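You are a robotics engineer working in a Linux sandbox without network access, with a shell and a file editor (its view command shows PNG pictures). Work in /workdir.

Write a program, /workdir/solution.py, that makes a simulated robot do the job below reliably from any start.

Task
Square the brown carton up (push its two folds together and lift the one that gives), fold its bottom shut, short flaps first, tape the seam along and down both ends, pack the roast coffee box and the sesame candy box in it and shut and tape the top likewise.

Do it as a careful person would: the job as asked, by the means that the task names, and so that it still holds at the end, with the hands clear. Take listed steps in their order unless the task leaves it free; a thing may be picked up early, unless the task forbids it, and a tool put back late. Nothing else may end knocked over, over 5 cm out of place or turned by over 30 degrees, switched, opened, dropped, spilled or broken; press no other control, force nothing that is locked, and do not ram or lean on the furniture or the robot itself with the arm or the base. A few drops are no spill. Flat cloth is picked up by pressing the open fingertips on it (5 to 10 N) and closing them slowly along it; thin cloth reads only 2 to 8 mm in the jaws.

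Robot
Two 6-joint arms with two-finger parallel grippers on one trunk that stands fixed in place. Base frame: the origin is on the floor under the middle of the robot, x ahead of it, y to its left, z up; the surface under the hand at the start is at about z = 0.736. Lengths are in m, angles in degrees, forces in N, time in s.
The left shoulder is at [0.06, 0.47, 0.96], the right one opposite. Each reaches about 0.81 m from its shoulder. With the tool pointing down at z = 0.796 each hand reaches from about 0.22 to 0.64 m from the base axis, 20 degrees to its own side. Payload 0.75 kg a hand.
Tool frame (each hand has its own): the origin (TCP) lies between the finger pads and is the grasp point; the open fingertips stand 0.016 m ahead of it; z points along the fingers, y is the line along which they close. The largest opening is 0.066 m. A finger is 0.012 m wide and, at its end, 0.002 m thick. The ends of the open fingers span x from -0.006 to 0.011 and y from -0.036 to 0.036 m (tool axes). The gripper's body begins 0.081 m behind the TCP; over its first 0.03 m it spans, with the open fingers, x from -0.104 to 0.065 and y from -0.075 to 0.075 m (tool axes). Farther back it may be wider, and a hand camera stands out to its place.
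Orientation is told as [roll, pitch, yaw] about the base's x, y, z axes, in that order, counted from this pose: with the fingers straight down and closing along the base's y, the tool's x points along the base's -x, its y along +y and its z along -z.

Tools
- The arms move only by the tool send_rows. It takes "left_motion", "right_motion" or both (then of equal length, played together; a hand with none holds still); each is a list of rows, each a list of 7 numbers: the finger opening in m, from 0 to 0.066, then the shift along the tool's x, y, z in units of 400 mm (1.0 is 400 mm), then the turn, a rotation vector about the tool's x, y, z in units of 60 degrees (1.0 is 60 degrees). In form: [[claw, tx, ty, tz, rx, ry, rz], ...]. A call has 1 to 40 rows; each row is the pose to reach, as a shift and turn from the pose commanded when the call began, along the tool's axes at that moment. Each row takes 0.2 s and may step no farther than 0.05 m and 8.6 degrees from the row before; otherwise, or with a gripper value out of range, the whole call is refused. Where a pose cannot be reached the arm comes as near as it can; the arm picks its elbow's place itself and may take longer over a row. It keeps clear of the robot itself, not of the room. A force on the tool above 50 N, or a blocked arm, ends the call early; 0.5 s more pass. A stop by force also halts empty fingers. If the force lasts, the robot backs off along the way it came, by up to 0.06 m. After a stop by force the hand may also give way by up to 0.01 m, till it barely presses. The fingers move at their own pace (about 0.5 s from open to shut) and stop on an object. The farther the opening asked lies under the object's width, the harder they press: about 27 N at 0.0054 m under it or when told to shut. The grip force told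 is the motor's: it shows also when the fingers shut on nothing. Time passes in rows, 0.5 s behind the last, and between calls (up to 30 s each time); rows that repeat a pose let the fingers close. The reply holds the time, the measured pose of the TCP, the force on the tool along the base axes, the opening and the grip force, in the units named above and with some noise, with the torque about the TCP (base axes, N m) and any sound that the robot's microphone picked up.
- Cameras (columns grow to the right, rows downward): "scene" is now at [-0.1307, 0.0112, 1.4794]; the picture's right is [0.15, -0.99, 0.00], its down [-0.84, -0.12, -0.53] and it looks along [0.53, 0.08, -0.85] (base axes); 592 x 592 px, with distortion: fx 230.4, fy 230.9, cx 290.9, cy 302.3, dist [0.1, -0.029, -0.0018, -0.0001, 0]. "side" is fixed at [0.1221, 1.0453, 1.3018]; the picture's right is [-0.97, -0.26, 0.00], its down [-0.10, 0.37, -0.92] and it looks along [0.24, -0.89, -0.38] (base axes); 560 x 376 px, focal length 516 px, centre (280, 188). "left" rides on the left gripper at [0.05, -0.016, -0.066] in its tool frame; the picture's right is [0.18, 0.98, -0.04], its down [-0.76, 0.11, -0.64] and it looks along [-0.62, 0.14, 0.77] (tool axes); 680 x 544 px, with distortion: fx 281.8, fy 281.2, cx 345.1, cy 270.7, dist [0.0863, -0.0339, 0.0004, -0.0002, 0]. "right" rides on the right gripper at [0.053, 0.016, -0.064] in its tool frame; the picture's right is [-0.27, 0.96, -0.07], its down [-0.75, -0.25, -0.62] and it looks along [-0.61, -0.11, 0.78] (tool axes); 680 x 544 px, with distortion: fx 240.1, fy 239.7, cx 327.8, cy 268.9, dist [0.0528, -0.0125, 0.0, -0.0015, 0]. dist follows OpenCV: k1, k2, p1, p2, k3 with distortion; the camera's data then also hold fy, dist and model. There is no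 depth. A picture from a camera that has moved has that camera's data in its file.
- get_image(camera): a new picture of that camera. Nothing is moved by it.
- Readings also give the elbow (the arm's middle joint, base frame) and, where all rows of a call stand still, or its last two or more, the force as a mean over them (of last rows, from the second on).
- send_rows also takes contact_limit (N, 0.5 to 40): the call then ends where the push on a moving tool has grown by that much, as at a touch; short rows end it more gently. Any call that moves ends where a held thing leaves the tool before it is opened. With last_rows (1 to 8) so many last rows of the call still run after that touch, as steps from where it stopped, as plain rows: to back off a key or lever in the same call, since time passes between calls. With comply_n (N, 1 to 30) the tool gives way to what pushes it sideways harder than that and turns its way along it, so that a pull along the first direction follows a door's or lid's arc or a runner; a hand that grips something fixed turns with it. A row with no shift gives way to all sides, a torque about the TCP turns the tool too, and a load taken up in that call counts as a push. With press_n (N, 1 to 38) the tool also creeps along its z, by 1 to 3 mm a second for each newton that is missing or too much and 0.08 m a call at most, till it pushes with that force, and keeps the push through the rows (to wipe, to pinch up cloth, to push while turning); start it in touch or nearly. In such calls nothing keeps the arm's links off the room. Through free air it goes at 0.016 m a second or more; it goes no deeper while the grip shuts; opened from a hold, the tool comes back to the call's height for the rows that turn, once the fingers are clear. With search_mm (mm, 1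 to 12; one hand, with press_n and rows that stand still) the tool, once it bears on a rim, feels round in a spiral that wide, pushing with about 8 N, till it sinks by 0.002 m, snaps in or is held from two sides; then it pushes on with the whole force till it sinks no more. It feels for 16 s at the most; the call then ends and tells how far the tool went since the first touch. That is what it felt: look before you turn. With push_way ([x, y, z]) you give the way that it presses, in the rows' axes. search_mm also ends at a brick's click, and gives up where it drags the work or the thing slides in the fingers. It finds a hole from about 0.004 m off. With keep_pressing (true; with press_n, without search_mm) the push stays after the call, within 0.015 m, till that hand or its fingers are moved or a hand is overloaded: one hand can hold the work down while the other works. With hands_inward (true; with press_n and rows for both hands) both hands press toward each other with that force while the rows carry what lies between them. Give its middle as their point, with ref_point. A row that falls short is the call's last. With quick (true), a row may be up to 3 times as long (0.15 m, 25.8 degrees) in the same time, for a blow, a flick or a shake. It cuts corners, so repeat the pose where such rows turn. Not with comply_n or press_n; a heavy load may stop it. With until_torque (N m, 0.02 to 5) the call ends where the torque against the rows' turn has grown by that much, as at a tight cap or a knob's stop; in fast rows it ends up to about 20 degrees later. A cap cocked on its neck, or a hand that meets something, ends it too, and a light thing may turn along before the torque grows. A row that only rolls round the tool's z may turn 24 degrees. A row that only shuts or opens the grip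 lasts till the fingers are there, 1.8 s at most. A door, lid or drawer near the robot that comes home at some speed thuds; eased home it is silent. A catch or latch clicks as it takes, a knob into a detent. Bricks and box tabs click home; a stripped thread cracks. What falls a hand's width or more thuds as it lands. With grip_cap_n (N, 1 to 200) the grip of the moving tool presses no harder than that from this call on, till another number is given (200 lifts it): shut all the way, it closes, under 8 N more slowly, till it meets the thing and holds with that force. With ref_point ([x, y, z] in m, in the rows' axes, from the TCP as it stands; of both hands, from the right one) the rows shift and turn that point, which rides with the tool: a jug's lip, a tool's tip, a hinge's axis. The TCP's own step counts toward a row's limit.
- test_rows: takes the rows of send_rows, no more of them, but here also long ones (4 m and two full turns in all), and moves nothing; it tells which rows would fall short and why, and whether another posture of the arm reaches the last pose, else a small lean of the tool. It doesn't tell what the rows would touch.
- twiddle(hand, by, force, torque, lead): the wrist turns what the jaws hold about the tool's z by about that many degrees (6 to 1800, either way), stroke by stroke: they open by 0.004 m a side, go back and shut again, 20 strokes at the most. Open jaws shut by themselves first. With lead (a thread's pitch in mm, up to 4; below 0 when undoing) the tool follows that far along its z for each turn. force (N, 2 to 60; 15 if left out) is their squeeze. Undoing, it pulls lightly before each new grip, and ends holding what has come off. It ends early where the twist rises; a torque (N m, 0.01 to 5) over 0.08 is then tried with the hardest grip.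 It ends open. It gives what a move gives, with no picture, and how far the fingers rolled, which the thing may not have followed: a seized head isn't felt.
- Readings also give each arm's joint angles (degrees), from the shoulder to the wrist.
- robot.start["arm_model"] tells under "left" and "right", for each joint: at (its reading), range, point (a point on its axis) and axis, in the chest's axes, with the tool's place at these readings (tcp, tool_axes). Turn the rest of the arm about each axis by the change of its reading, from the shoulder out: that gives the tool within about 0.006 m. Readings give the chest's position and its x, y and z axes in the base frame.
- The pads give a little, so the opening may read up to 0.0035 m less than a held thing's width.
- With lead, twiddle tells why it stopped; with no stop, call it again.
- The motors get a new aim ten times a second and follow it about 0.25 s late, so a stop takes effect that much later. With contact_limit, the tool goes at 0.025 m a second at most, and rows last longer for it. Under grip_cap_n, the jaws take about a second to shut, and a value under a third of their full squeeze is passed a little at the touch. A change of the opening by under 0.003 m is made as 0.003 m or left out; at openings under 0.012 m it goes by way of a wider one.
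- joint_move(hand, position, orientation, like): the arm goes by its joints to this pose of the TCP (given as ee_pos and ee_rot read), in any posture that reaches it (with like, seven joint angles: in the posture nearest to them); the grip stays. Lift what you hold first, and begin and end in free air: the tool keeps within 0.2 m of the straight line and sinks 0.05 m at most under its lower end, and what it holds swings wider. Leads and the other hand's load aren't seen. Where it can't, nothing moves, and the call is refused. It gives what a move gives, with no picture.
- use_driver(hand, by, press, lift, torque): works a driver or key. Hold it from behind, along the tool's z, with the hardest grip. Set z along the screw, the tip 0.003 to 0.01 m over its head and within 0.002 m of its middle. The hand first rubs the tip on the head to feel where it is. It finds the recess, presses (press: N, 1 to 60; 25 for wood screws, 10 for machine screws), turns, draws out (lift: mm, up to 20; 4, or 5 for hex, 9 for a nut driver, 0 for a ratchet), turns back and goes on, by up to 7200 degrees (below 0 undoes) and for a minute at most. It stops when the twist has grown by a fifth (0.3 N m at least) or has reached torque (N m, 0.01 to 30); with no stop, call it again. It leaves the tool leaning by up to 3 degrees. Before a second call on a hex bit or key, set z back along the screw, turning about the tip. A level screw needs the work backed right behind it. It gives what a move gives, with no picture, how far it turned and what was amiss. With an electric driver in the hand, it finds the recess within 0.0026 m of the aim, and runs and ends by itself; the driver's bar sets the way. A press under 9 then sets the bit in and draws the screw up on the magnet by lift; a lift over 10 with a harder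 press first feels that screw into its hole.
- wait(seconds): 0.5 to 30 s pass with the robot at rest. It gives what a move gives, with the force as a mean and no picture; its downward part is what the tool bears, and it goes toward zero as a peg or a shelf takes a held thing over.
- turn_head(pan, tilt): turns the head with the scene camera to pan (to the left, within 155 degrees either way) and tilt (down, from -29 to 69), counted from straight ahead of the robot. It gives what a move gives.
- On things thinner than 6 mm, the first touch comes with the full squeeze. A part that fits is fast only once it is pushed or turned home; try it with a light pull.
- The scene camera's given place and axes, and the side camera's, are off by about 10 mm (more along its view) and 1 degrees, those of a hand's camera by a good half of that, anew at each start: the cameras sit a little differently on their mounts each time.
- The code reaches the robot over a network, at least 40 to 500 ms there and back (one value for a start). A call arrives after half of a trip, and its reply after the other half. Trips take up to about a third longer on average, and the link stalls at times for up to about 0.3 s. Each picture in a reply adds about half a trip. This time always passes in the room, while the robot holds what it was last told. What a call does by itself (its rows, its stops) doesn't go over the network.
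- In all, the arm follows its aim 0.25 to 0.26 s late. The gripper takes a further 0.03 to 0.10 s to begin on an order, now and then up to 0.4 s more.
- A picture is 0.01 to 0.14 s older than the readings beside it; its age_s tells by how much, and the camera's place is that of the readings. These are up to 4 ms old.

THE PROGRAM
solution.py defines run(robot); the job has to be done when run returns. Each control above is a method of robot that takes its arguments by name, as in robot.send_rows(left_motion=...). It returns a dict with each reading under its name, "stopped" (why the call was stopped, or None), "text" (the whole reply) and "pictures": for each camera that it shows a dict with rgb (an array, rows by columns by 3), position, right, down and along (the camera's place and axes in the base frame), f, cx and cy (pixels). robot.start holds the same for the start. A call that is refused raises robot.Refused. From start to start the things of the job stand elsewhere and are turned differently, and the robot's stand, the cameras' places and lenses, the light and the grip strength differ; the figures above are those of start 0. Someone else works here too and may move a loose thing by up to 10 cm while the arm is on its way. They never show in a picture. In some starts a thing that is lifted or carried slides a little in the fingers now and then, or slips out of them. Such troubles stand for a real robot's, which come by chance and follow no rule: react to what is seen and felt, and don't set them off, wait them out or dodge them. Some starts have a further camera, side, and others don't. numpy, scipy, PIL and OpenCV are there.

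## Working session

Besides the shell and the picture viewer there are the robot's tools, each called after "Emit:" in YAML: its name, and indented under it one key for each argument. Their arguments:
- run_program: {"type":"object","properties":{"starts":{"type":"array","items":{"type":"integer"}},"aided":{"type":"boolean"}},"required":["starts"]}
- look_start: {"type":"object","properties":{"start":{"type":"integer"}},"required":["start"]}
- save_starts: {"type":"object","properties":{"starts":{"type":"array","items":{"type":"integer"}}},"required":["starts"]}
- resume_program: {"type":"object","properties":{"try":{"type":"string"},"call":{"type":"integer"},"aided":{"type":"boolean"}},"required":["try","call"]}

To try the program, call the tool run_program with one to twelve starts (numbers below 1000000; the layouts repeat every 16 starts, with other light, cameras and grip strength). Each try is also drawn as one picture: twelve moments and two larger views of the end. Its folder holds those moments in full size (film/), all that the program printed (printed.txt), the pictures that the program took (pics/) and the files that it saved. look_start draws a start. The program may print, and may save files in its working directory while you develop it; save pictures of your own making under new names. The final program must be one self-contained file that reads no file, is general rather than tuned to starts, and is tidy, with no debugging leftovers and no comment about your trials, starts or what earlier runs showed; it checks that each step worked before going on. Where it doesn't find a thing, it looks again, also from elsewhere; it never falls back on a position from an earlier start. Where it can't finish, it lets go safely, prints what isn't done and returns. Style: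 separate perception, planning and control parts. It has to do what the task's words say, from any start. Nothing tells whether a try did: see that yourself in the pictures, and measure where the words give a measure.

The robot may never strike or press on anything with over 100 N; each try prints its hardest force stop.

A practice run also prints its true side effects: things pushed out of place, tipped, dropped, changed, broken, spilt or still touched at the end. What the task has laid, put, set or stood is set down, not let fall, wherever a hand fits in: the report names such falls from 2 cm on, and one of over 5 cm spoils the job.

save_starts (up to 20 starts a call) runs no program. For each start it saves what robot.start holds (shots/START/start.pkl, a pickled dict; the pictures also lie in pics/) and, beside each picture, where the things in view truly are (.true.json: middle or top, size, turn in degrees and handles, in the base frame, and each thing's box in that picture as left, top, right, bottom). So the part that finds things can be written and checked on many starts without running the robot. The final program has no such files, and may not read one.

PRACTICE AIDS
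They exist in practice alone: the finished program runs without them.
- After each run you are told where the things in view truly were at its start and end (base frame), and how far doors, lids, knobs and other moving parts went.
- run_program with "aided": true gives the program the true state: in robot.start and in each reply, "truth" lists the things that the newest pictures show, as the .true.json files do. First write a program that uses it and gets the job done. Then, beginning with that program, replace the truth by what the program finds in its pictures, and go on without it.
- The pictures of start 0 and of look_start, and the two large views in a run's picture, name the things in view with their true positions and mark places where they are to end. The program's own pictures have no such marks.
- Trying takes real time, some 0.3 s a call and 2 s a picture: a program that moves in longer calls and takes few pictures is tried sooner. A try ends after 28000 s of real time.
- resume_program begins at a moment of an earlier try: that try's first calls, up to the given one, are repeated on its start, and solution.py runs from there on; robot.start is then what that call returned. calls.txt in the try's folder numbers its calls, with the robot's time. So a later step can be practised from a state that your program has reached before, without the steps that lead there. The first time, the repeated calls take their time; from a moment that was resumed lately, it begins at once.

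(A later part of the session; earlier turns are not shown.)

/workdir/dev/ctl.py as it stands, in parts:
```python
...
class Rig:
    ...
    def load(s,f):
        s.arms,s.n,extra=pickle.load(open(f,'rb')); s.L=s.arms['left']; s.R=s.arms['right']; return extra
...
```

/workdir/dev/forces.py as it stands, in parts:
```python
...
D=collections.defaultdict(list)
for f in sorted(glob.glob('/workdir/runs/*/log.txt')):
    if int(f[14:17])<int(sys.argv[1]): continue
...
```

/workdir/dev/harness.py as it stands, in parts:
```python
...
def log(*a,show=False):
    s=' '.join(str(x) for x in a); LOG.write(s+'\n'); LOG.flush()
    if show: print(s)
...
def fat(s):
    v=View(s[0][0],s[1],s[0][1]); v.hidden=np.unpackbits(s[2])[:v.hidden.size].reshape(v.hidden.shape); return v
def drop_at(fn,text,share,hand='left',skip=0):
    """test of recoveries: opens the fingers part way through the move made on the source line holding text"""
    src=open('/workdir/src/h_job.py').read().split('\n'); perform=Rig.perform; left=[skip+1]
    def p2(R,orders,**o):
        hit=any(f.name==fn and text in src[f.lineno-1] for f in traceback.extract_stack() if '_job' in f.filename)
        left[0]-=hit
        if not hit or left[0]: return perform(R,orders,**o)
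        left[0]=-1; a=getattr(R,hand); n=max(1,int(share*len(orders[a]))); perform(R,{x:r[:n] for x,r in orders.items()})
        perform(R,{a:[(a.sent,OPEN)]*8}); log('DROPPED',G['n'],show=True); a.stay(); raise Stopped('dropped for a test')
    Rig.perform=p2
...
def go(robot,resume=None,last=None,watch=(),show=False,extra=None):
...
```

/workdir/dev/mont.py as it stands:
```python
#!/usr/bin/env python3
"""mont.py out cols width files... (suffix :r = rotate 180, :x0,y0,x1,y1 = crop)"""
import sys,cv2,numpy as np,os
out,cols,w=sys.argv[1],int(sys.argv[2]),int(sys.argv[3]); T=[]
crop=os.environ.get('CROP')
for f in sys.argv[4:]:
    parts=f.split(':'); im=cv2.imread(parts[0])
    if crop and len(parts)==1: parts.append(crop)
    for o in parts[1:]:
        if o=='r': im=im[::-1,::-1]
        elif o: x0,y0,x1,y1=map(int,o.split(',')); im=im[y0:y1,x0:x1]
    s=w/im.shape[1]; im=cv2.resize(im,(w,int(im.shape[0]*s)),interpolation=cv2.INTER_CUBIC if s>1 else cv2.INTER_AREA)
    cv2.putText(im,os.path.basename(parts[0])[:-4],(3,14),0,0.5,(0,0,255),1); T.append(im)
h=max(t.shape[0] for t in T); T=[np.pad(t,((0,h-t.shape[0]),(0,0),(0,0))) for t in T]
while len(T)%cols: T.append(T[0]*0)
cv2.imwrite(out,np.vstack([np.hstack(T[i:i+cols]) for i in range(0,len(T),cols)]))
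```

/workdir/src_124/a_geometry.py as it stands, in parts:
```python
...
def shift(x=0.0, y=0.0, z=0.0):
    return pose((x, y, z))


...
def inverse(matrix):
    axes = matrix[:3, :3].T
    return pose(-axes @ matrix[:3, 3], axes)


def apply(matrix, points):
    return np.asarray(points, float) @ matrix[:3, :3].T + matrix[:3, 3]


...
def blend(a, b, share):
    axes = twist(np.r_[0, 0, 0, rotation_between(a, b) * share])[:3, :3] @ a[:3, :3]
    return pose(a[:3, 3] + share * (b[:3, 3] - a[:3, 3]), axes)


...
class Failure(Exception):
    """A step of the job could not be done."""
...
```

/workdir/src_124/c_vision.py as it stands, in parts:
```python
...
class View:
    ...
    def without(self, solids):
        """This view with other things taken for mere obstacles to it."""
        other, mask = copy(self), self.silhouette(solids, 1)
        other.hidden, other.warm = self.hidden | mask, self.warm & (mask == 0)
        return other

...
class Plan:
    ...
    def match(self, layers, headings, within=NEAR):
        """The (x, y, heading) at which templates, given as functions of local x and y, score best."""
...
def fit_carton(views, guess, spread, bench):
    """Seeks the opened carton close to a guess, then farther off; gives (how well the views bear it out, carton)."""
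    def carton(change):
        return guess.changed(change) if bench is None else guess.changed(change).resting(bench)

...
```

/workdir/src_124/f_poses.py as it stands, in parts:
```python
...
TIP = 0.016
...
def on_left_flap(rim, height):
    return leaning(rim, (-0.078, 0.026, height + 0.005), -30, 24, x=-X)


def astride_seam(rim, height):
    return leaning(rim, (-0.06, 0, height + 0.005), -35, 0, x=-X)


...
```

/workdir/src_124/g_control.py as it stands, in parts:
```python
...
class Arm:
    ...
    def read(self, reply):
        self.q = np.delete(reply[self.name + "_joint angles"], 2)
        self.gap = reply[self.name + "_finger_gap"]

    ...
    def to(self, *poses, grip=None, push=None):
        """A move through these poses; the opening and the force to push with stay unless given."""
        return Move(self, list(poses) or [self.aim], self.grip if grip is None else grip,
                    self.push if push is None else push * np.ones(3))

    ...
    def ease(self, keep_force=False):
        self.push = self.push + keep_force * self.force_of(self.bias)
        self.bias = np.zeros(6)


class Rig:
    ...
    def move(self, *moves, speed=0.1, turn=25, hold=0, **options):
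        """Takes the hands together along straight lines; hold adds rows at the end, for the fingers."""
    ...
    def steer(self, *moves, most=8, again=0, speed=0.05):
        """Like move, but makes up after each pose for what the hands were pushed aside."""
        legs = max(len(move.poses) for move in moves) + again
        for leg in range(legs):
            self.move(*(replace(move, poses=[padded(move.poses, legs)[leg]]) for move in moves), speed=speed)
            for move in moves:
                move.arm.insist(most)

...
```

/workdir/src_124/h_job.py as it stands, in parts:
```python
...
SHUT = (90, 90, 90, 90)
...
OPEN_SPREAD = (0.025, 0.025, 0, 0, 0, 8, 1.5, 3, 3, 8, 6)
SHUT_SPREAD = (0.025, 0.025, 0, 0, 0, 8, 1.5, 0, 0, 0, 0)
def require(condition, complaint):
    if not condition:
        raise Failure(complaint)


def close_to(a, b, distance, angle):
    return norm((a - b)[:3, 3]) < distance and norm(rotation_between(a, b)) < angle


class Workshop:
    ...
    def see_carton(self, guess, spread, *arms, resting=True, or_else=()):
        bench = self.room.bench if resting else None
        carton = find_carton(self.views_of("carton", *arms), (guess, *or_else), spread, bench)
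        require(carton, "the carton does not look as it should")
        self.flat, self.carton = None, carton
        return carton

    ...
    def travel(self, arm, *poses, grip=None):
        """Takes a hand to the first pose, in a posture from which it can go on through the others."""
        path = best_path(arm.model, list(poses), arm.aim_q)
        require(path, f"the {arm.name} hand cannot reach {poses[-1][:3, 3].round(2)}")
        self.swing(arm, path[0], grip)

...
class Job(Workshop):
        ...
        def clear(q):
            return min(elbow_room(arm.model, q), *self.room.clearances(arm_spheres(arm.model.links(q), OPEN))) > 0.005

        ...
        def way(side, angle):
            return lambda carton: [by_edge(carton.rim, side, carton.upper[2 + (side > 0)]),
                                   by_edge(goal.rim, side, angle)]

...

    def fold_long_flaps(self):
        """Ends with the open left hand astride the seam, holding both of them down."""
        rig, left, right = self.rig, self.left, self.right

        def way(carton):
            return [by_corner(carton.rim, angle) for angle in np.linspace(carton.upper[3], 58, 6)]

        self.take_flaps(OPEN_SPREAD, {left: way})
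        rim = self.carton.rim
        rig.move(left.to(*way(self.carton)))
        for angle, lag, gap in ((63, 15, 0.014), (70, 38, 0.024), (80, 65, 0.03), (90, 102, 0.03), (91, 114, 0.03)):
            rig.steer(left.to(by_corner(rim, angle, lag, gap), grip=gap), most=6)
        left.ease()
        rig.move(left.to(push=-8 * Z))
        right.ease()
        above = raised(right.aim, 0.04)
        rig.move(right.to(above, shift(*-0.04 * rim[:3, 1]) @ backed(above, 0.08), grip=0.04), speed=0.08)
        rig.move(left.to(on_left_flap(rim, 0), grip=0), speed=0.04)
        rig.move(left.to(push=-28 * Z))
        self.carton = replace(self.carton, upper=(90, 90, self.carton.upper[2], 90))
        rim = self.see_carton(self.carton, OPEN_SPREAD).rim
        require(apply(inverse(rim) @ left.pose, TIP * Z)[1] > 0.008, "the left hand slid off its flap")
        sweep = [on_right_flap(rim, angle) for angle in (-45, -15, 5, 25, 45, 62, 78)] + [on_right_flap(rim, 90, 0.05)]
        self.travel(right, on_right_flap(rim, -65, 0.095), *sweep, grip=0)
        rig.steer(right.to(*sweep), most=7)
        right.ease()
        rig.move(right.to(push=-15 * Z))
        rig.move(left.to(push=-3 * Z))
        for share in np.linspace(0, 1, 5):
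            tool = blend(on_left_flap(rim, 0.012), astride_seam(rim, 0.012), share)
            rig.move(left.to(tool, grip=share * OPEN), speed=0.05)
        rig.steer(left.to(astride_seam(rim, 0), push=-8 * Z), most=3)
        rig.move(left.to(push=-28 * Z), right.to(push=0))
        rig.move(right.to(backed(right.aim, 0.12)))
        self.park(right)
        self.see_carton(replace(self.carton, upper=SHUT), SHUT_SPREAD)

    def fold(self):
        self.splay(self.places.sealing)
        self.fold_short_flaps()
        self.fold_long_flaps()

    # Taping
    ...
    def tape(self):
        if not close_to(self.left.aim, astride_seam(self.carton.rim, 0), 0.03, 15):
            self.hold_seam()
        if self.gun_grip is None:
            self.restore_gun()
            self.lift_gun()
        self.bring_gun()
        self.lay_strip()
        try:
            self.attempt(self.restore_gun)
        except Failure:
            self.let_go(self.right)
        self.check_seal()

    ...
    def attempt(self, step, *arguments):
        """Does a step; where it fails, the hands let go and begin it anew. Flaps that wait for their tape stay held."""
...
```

```bash
cd /workdir/runs; ls 124_start259/pics/*.png | sed 's/.*\///; s/.png//' | awk -F_ '$1>70 && $1<112' | tr '\n' ' '; echo; ls 124_start250/pics/*.png | sed 's/.*\///; s/.png//' | awk -F_ '$1>100 && $1<135' | tr '\n' ' '; sed -n 68,84p 124_start259/calls.txt | tr '\n' ';'; echo; sed -n 90,106p 124_start250/calls.txt | tr '\n' ';'; echo; awk '$1>=68 && $1<=84' 125_start259/log.txt | cut -c1-190;  awk '$1>=92 && $1<=101' 125_start250/log.txt | cut -c1-190
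```

```text
071_right 075_scene 077_scene 079_scene 083_scene 086_scene 087_left 099_scene 102_scene 103_left 
110_scene 113_scene 114_left 125_scene 128_scene 129_left 68 135.4 s send_rows;69 136.7 s wait;70 137.0 s get_image;71 137.4 s get_image;72 139.3 s send_rows;73 141.2 s send_rows;74 142.2 s send_rows;75 144.2 s send_rows;76 145.1 s send_rows;77 147.1 s send_rows;78 151.3 s send_rows;79 152.7 s send_rows;80 154.3 s wait;81 154.6 s get_image;82 159.3 s send_rows;83 160.5 s wait;84 160.8 s get_image;
90 183.0 s get_image;91 188.3 s send_rows;92 189.8 s wait;93 190.2 s get_image;94 190.9 s get_image;95 193.1 s send_rows;96 195.2 s send_rows;97 196.3 s send_rows;98 198.5 s send_rows;99 199.6 s send_rows;100 201.8 s send_rows;101 206.8 s send_rows;102 208.3 s send_rows;103 210.2 s wait;104 210.6 s get_image;105 216.4 s send_rows;106 217.9 s wait;
69 see_box [set_aside:291<make_room:223] sesame [0.582 0.167 0.728] -5 err [ 7  2 -1] 0.4 size [-8 -4 -4] sup [0.88, 0.82, 0.88, 0.84, 0.88, 0.84, 0.33, 0.53, 0.88, 0.84, 0.63, 0.64] 0.6s
  70 138s [swing:132<travel:139<take_box:248] l [556 168 856] lag[0 1 0] F[-7  5  0] g66.0/0N
73 see_box [take_box:249<set_aside:297<make_room:223] sesame [0.576 0.164 0.728] -6 err [ 1 -1  1] -0.0 size [1 2 0] sup [0.96, 0.63] 0.2s
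  74 141s [take_box:257<set_aside:297<make_room:223] l [566 164 803] lag[-1  1  0] F[-6  3  1] g66.0/0N
  75 143s [take_box:258<set_aside:297<make_room:223] l [574 164 775] lag[-1  0  0] F[-6  2  2] g66.0/0N
  76 145s [take_box:258<set_aside:297<make_room:223] l [576 163 765] lag[-1  0 -1] F[-7  4  2] g66.0/0N
  77 148s [squeeze_box:234<take_box:259<set_aside:297] l [578 163 765] lag[-2  1 -1] F[-7  4  2] g53.1/4N
  78 150s [squeeze_box:237<take_box:259<set_aside:297] l [579 162 765] lag[-3  1 -1] F[ 2 -2  2] g52.8/7N
  79 152s [squeeze_box:237<take_box:259<set_aside:297] l [578 163 765] lag[-2  1 -1] F[-6  4  2] g52.8/9N
  80 154s [squeeze_box:237<take_box:259<set_aside:297] l [578 163 765] lag[-2  1 -1] F[-5  4  1] g52.8/9N
  81 155s [take_box:263<set_aside:297<make_room:223] l [579 163 794] lag[-4  1 -5] F[ 1 -1 -5] g52.8/9N
  82 156s [take_box:263<set_aside:297<make_room:223] l [577 163 807] lag[-2  1 -3] F[ 0 -1 -5] g52.8/9N
  83 160s [swing:132<travel:139<put_box:283] l [365 508 804] lag[ 0  2 -1] F[ 5 -1 -4] g52.8/10N
  84 161s [put_box:285<set_aside:299<make_room:223] l [363 510 776] lag[2 0 0] F[ 1 -1  0] g52.8/9N
92 see_box [set_aside:291<make_room:223] sesame [0.342 0.19  0.743] 72 err [ 1 -1 -1] 0.6 size [-2 -1 -1] sup [1.0, 0.91] 0.1s
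  93 189s [swing:132<travel:139<take_box:248] l [352 213 870] lag[-1  1 -1] F[-4  3  0] g66.0/0N
96 see_box [take_box:249<set_aside:297<make_room:223] sesame [0.34  0.19  0.743] 71 err [-1 -1  0] 0.3 size [-1  1  2] sup [0.96, 0.71] 0.3s
  97 194s [take_box:257<set_aside:297<make_room:223] l [343 200 813] lag[0 0 0] F[1 0 2] g66.0/0N
  98 196s [take_box:258<set_aside:297<make_room:223] l [339 195 785] lag[ 1 -2  1] F[-1  1  2] g66.0/0N
  99 197s [take_box:258<set_aside:297<make_room:223] l [340 192 775] lag[ 0 -1  0] F[-3  2  2] g66.0/0N
  100 202s [squeeze_box:234<take_box:259<set_aside:297] l [341 189 774] lag[-1  2  0] F[-2  3  2] g47.7/5N
  101 204s [squeeze_box:237<take_box:259<set_aside:297] l [341 189 774] lag[-1  1  0] F[0 1 4] g47.4/9N
```

```bash
cd /workdir/runs; python3 /workdir/dev/mont.py /tmp/m.png 4 320 124_start259/pics/087_left.png 124_start259/pics/103_left.png 124_start250/pics/114_left.png 124_start250/pics/129_left.png 124_start259/pics/086_scene.png:220,140,320,220 124_start259/pics/099_scene.png:220,140,320,220 124_start250/pics/110_scene.png:200,190,300,270 124_start250/pics/125_scene.png:200,190,300,270
```

```text
(no output)
```

View /tmp/m.png

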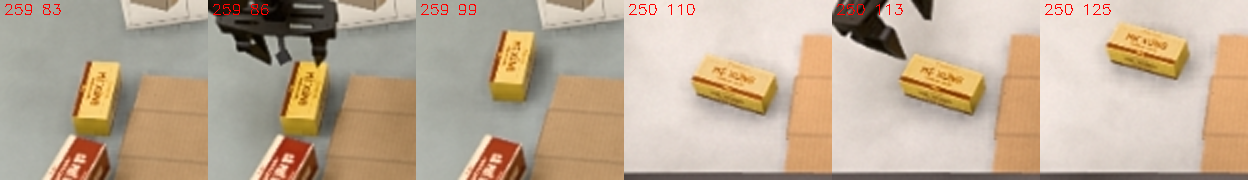

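```bash
cd /workdir/runs; python3 - <<'E'
import cv2,json,numpy as np
T=[]
for r,ns,p in(('124_start259',(83,86,99),(.57,.16,.76)),('124_start250',(110,113,125),(.34,.19,.76))):
    for n in ns:
        f=f'{r}/pics/{n:03d}_scene.png'; c=json.load(open(f[:-3]+'json')); d=np.array(p)-c['position']
        u,v=(int(c[k]+c['f']*(d@c[a])/(d@c['along'])) for k,a in(('cx','right'),('cy','down')))
        t=cv2.resize(cv2.imread(f)[v-45:v+45,u-52:u+52],None,fx=2,fy=2,interpolation=cv2.INTER_CUBIC); cv2.putText(t,f'{r[-3:]} {n}',(3,14),0,.5,(0,0,255)); T.append(t)
cv2.imwrite('/tmp/m.png',np.hstack(T))
E
```

```text
(no output)
```

View /tmp/m.png

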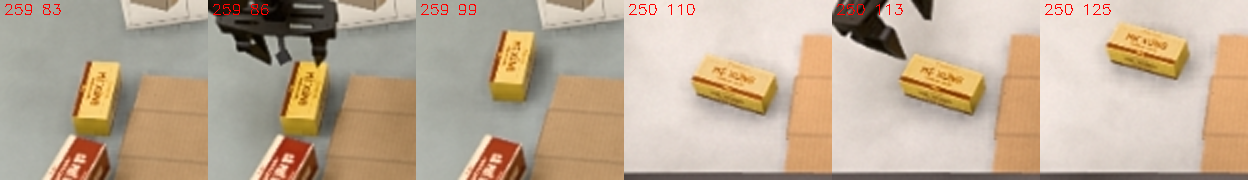

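```bash
cd /workdir; python3 - <<'E'
def sub(f,a,b):
    s=open(f).read(); assert s.count(a)==1,(f,a,s.count(a)); open(f,'w').write(s.replace(a,b))
f='src/h_job.py'
sub(f,'''    def fold_long_flaps(self):
        """Ends with the open left hand astride the seam, holding both of them down."""
''','''    def fold_left_flap(self):
        """Ends with the shut left hand holding it down, and the right hand clear."""
''')
sub(f,'''        rig.move(left.to(on_left_flap(rim, 0), grip=0), speed=0.04)
        rig.move(left.to(push=-28 * Z))
        self.carton = replace(self.carton, upper=(90, 90, self.carton.upper[2], 90))
        rim = self.see_carton(self.carton, OPEN_SPREAD).rim
        require(apply(inverse(rim) @ left.pose, TIP * Z)[1] > 0.008, "the left hand slid off its flap")
''','''        for share, gap in ((0.3, 0.027), (0.3, 0.02), (0.5, 0.012), (1, 0)):
            rig.move(left.to(blend(left.aim, on_left_flap(rim, 0), share), grip=gap), speed=0.04)

    def press_left_flap(self):
        """Presses it down again after it has sprung up part of the way."""
        rig, left = self.rig, self.left
        guess, *others = (replace(self.carton, upper=(86, 86, angle, 48)) for angle in (-45, 0, 35))
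        rim = self.see_carton(guess, OPEN_SPREAD, or_else=others).rim
        above, *way = (on_left_flap(rim @ shift(y=0.4 * height), height) for height in (0.08, 0.045, 0.02, 0))
        self.travel(left, above, *way, grip=0)
        rig.steer(left.to(*way), most=5)
        left.ease()

    def fold_right_flap(self):
        """Ends with the open left hand astride the seam, holding both long flaps down."""
        rig, left, right = self.rig, self.left, self.right
        if not left.push.any():
            self.press_left_flap()
        rig.move(left.to(push=-28 * Z))
        rim = self.see_carton(replace(self.carton, upper=(90, 90, self.carton.upper[2], 90)), OPEN_SPREAD).rim
        _, across, height = apply(inverse(rim) @ left.pose, TIP * Z)
        require(across > 0.008 and abs(height) < 0.018, "the left hand slid off its flap")
''')
sub(f,'''        self.fold_long_flaps()
''','''        self.fold_left_flap()
        self.attempt(self.fold_right_flap)
''')
E
grep -n "fold_long_flaps" -r src dev/*.py | cut -c1-150; cat > dev/shutcheck.py <<'E'
"""SHUT against open-flap hypotheses on the views that end a fold"""
from harness import *
import glob
R=[]
for f in sorted(glob.glob('/workdir/runs/*/log.txt')):
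    if not int(sys.argv[1])<=int(f[14:17])<=int(sys.argv[2]): continue
    for l in open(f):
        m=re.match(r'(\d+) see_carton \[fold_(long_flaps|right_flap).*\[90 90 90 90\]',l)
        if not m: continue
        try: d=pickle.load(open(f[:-7]+f'v{m[1]}_carton.pkl','rb'))
        except Exception as e: continue
        V=[fat(v).without(d['things']) for v in d['views']]; g=d['args'][0]
        s=[fit_carton(V,replace(g,upper=(90,90,a,b)),SHUT_SPREAD,d['bench'])[0] for a,b in((90,90),(35,90),(-45,90),(90,48))]
        R.append((round(s[0]-max(s[1:]),2),np.round(s,2).tolist(),f[14:-8],m[1]))
print(len(R)); [print(r) for r in sorted(R)[:12]]
E
cd dev; (timeout 550 python3 shutcheck.py 94 102 > /tmp/a.txt 2>&1 &); timeout 550 python3 shutcheck.py 103 130; sleep 10; cat /tmp/a.txt
```

```text
dev/foldstat.py:11:        elif m[2].startswith('fold_long_flaps') and prev is not None:
52
(-0.08, [0.7, 0.78, 0.0, 0.72], '121_start90', '298')
(-0.06, [0.66, 0.72, 0.0, 0.64], '122_start90', '301')
(-0.02, [0.91, 0.85, 0.6, 0.93], '122_start88', '355')
(-0.01, [0.84, 0.75, 0.55, 0.85], '115_start232', '424')
(-0.01, [0.91, 0.81, 0.59, 0.92], '121_start88', '361')
(-0.01, [0.92, 0.78, 0.58, 0.93], '121_start80', '355')
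(-0.01, [0.96, 0.82, 0.63, 0.97], '126_start259', '310')
(-0.01, [0.97, 0.84, 0.64, 0.98], '121_start83', '299')
(0.0, [0.75, 0.68, 0.54, 0.75], '110_start90', '293')
(0.01, [0.87, 0.85, 0.55, 0.86], '125_start250', '299')
(0.01, [0.91, 0.81, 0.61, 0.9], '110_start76', '655')
(0.01, [0.94, 0.82, 0.59, 0.93], '122_start80', '383')
40
(-0.04, [0.83, 0.87, 0.55, 0.81], '102_start74', '279')
(-0.02, [0.83, 0.85, 0.54, 0.79], '094_start58', '299')
(-0.01, [0.96, 0.83, 0.64, 0.97], '102_start83', '278')
(-0.0, [0.93, 0.84, 0.63, 0.93], '094_start72', '298')
(-0.0, [0.94, 0.81, 0.61, 0.94], '102_start80', '302')
(0.0, [0.97, 0.88, 0.68, 0.97], '102_start77', '543')
(0.01, [0.96, 0.84, 0.64, 0.95], '102_start76', '407')
(0.01, [0.98, 0.84, 0.67, 0.97], '094_start63', '275')
(0.01, [0.98, 0.85, 0.6, 0.98], '094_start62', '275')
(0.02, [0.89, 0.85, 0.65, 0.87], '102_start74', '547')
(0.02, [0.95, 0.81, 0.61, 0.93], '102_start78', '278')
(0.02, [0.96, 0.89, 0.65, 0.94], '094_start62', '547')
```

```bash
cd /workdir; python3 - <<'E'
def sub(f,a,b):
    s=open(f).read(); assert s.count(a)==1,(f,a,s.count(a)); open(f,'w').write(s.replace(a,b))
f='src/h_job.py'
sub(f,'''        self.see_carton(replace(self.carton, upper=SHUT), SHUT_SPREAD)

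''','''        self.see_carton(replace(self.carton, upper=SHUT), SHUT_SPREAD)
        require(self.seam_is_held(), "the carton got away from under the left hand")

    def seam_is_held(self):
        return close_to(self.left.aim, astride_seam(self.carton.rim, 0), 0.03, 15)

''')
sub(f,'''        if not close_to(self.left.aim, astride_seam(self.carton.rim, 0), 0.03, 15):
''','''        if not self.seam_is_held():
''')
E
cat >> dev/harness.py <<'E'
def fail_at(**plan):
    """test of retries: the n-th checks whose complaint holds the word fail"""
    req=lib.require; seen=dict.fromkeys(plan,0)
    def r(c,s):
        for k in plan:
            if k in s:
                seen[k]+=1
                if seen[k] in plan[k]: raise Failure(f'TEST({bool(c)}) '+s)
        req(c,s)
    lib.require=r
E
cat > solution.py <<'E'
import sys; sys.path.insert(0,'/workdir/dev')
from harness import *
def run(robot):
    fail_at(slid_off=()) if 0 else fail_at(**{'slid off':(1,4),'got away':(1,3)})
    go(robot,resume='125_start259/square')
E
```

```text
(no output)
```

Emit:
resume_program:
  try: "125_start259"
  call: 207
  aided: true

```text
start 259: the program ran to its end; ended at 1382 s after 562 calls; force stops 0; side effects: none; picture: runs/128_start259/film.png
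truly, at the start (base frame, m): brown carton middle [0.497, 0.006, 0.736], turned -99.0 degrees; roast coffee box middle [0.394, 0.18, 0.766], turned 160.0 degrees; brown carton inside top [0.453, 0.013, 0.813], turned -99.0 degrees; sesame candy box middle [0.571, 0.158, 0.755], turned 174.0 degrees; brown carton back bottom flap middle [0.386, -0.128, 0.745], turned to 0.0 degrees (shut 90.0, open 0.0); brown carton right bottom flap middle [0.384, -0.163, 0.739], turned to -0.0 degrees (shut 90.0, open 0.0); brown carton front bottom flap middle [0.41, 0.02, 0.736], turned to 0.0 degrees (shut 90.0, open 0.0); brown carton back wall middle [0.473, -0.142, 0.745], turned to 178.0 degrees (shut 90.0, open 0.0); brown carton left bottom flap middle [0.419, 0.054, 0.742], turned to 0.0 degrees (shut 90.0, open 0.0); brown carton right wall middle [0.468, -0.177, 0.739], turned to 2.0 degrees (shut 90.0, open 0.0); brown carton left wall middle [0.503, 0.041, 0.742], turned to 2.0 degrees (shut 90.0, open 0.0); brown carton back top flap middle [0.561, -0.156, 0.745], turned to 0.0 degrees (shut 90.0, open 0.0); brown carton right top flap middle [0.552, -0.19, 0.739], turned to -0.0 degrees (shut 90.0, open 0.0); brown carton front top flap middle [0.585, -0.008, 0.736], turned to 0.0 degrees (shut 90.0, open 0.0); brown carton left top flap middle [0.587, 0.027, 0.742], turned to 0.0 degrees (shut 90.0, open 0.0)
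truly, at the end (base frame, m): brown carton middle [0.368, -0.151, 0.787], turned 156.0 degrees; brown carton inside top [0.399, -0.081, 0.742], turned 156.0 degrees; sesame candy box middle [0.425, -0.086, 0.762], turned 67.0 degrees; red tape gun middle [0.556, -0.419, 0.763], turned -29.0 degrees
truly, parts that move: brown carton back bottom flap turns from 90 (shut) to 0 (open) degrees: 0 at the start, -22.2 to 90.5 on the way, 90 at the end; brown carton right bottom flap turns from 90 (shut) to 0 (open) degrees: -0 at the start, -1.1 to 104.8 on the way, 89.7 at the end; brown carton front bottom flap turns from 90 (shut) to 0 (open) degrees: 0 at the start, -83 to 90.3 on the way, 90 at the end; brown carton back wall turns from 90 (shut) to 0 (open) degrees: 178 at the start, 88.5 to 178 on the way, 92.5 at the end; brown carton left bottom flap turns from 90 (shut) to 0 (open) degrees: 0 at the start, -0.9 to 108.9 on the way, 89.7 at the end; brown carton right wall turns from 90 (shut) to 0 (open) degrees: 2 at the start, 2 to 91.5 on the way, 87.5 at the end; brown carton left wall turns from 90 (shut) to 0 (open) degrees: 2 at the start, 2 to 91.5 on the way, 87.5 at the end; brown carton back top flap turns from 90 (shut) to 0 (open) degrees: 0 at the start, -26.1 to 90.5 on the way, 90.3 at the end
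resumed dq [np.float64(0.0), np.float64(0.0)]
281 Trying again, because TEST(True) the left hand slid off its flap
318 Trying again, because TEST(True) the carton got away from under the left hand
612 Trying again, because TEST(True) the left hand slid off its flap
649 Trying again, because TEST(True) the carton got away from under the left hand
reached park 769 1381.8
```

```bash
cd /workdir; grep "see_carton \[\(press_left\|fold_right\|take_flaps:473<fold_left\)" runs/128_start259/log.txt | sed 's/<fold:[0-9]*//; s/ [a-z]tf=[-0-9]*//g; s/ [a-z]w=[0-9]*//g; s/\]\[[^|]*|/] |/' | cut -c1-190 | head -8;  grep "see_carton \[\(press_left\|fold_right\|take_flaps:473<fold_left\)" runs/128_start259/log.txt | sed 's/<fold:[0-9]*//; s/ [a-z]bf=[-0-9]*//g; s/ [a-z]w=[0-9]*//g; s/\]\[[^|]*|/] |/' | cut -c1-190 | tail -8; awk '$1>=273 && $1<=279' runs/128_start259/log.txt | cut -c1-130
```

```text
263 see_carton [take_flaps:473<fold_left_flap:559] [ 0.404 -0.063  0.856] h-22.6 tilt0 c86 [ 96  96 -44  -9] err [-1 -2  0] | bbf=-10 fbf=-48 lbf=95 rbf=95 sup [0.8] 0.4s
281 see_carton [fold_right_flap:588] [ 0.409 -0.063  0.856] h-21.0 tilt0 c86 [ 90  88 -44  94] err [-1  0  0] | bbf=90 fbf=-48 lbf=90 rbf=90 sup [0.99] 0.1s
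289 see_carton [press_left_flap:576<fold_right_flap:586] [ 0.387 -0.06   0.856] h-26.1 tilt0 c86 [ 86  84 -44  50] err [-3  0  0] | fbf=-48 sup [1.0, 0.67, 0.99, 0.68, 0.61] 1.1s
296 see_carton [fold_right_flap:588] [ 0.388 -0.061  0.856] h-26.0 tilt0 c86 [ 90  88 -45  93] err [-1  0  0] | bbf=90 fbf=-48 lbf=90 rbf=90 sup [0.99] 0.1s
318 see_carton [fold_right_flap:604] [ 0.387 -0.067  0.856] h-29.1 tilt0 c86 [90 90 90 90] err [1 1 0] | bbf=90 fbf=90 lbf=90 rbf=90 sup [0.82] 0.1s
326 see_carton [press_left_flap:576<fold_right_flap:586] [ 0.37  -0.057  0.856] h-29.5 tilt0 c85 [86 86 50 52] err [-4  1  0] |  sup [0.58, 0.81, 0.77, 0.98] 0.9s
333 see_carton [fold_right_flap:588] [ 0.371 -0.06   0.856] h-29.1 tilt0 c85 [90 89 51 94] err [0 0 0] | bbf=90 fbf=53 lbf=90 rbf=90 sup [0.9] 0.2s
355 see_carton [fold_right_flap:604] [ 0.369 -0.066  0.856] h-31.7 tilt0 c86 [90 90 90 90] err [ 0 -1  0] | bbf=90 fbf=90 lbf=90 rbf=90 sup [0.8] 0.1s
594 see_carton [take_flaps:473<fold_left_flap:559] [ 0.399 -0.064  0.781] h-24.8 tilt0 c91 [ 96  96 -45 -11] err [ 0 -1  0] | btf=-12 ftf=-47 ltf=95 rtf=96 sup [0.86] 0.4s
612 see_carton [fold_right_flap:588] [ 0.403 -0.068  0.781] h-24.5 tilt0 c92 [ 90  90 -44  88] err [ 0 -1  0] | btf=90 ftf=-47 ltf=90 rtf=90 sup [0.89] 0.2s
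620 see_carton [press_left_flap:576<fold_right_flap:586] [ 0.404 -0.072  0.781] h-24.0 tilt0 c92 [ 82  86 -44  49] err [ 0 -1  0] |  sup [0.93, 0.59, 0.93, 0.62, 0.81] 1.0s
627 see_carton [fold_right_flap:588] [ 0.406 -0.073  0.781] h-23.9 tilt0 c92 [ 90  90 -44  88] err [ 0 -1  0] | btf=90 ftf=-47 ltf=90 rtf=90 sup [0.91] 0.1s
649 see_carton [fold_right_flap:604] [ 0.406 -0.073  0.781] h-23.5 tilt0 c92 [90 90 90 90] err [0 1 0] | btf=90 ftf=90 ltf=90 rtf=90 sup [0.87] 0.1s
657 see_carton [press_left_flap:576<fold_right_flap:586] [ 0.399 -0.068  0.781] h-23.7 tilt0 c92 [84 86 53 53] err [ 0 -1  0] |  sup [0.61, 0.77, 0.76, 0.91] 0.8s
664 see_carton [fold_right_flap:588] [ 0.401 -0.073  0.781] h-23.1 tilt0 c92 [90 90 52 89] err [-1  0  0] | btf=90 ftf=53 ltf=90 rtf=90 sup [0.9] 0.2s
686 see_carton [fold_right_flap:604] [ 0.402 -0.074  0.781] h-22.8 tilt0 c91 [90 90 90 90] err [1 0 0] | btf=90 ftf=90 ltf=90 rtf=90 sup [0.88] 0.1s
  273 490s [fold_left_flap:565<fold:613] l [311 -19 931] lag[ 4  4 -8] F[-2  0 12] g28.8/0N
  274 493s [fold_left_flap:568<fold:613] r [ 386 -135 1008] lag[0 2 3] F[ 1  1 -2] g39.6/0N
  275 494s [fold_left_flap:570<fold:613] l [314 -17 932] lag[ 8  7 -9] F[-3  1  7] g28.8/0N
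  276 496s [fold_left_flap:570<fold:613] l [324 -12 931] lag[ 4  5 -7] F[-3  2  5] g19.2/0N
  277 497s [fold_left_flap:570<fold:613] l [327  -9 930] lag[ 6  5 -5] F[-6  3  6] g11.4/0N
  278 498s [fold_left_flap:570<fold:613] l [333  -5 927] lag[ 6  4 -2] F[-3  2  5] g0.0/18N
  279 500s [fold_right_flap:587<fold:614] l [334  -5 926] lag[ 6  4 -1] F[ 0 -6 29] g0.0/18N
```

```bash
cd /workdir; sed -i 's/upper=(86, 86, angle, 48)) for angle in (-45, 0, 35))/upper=(86, 86, angle, 51)) for angle in (-45, 0, 51))/' src/h_job.py; awk 'length>120{print FILENAME":"FNR": "length}' src/*.py; dev/build.sh; cp -r src src_129; diff src_124/h_job.py src/h_job.py | grep -c '^[<>]'
```

```text
  2846  15667 136003 /workdir/solution.py
38
```

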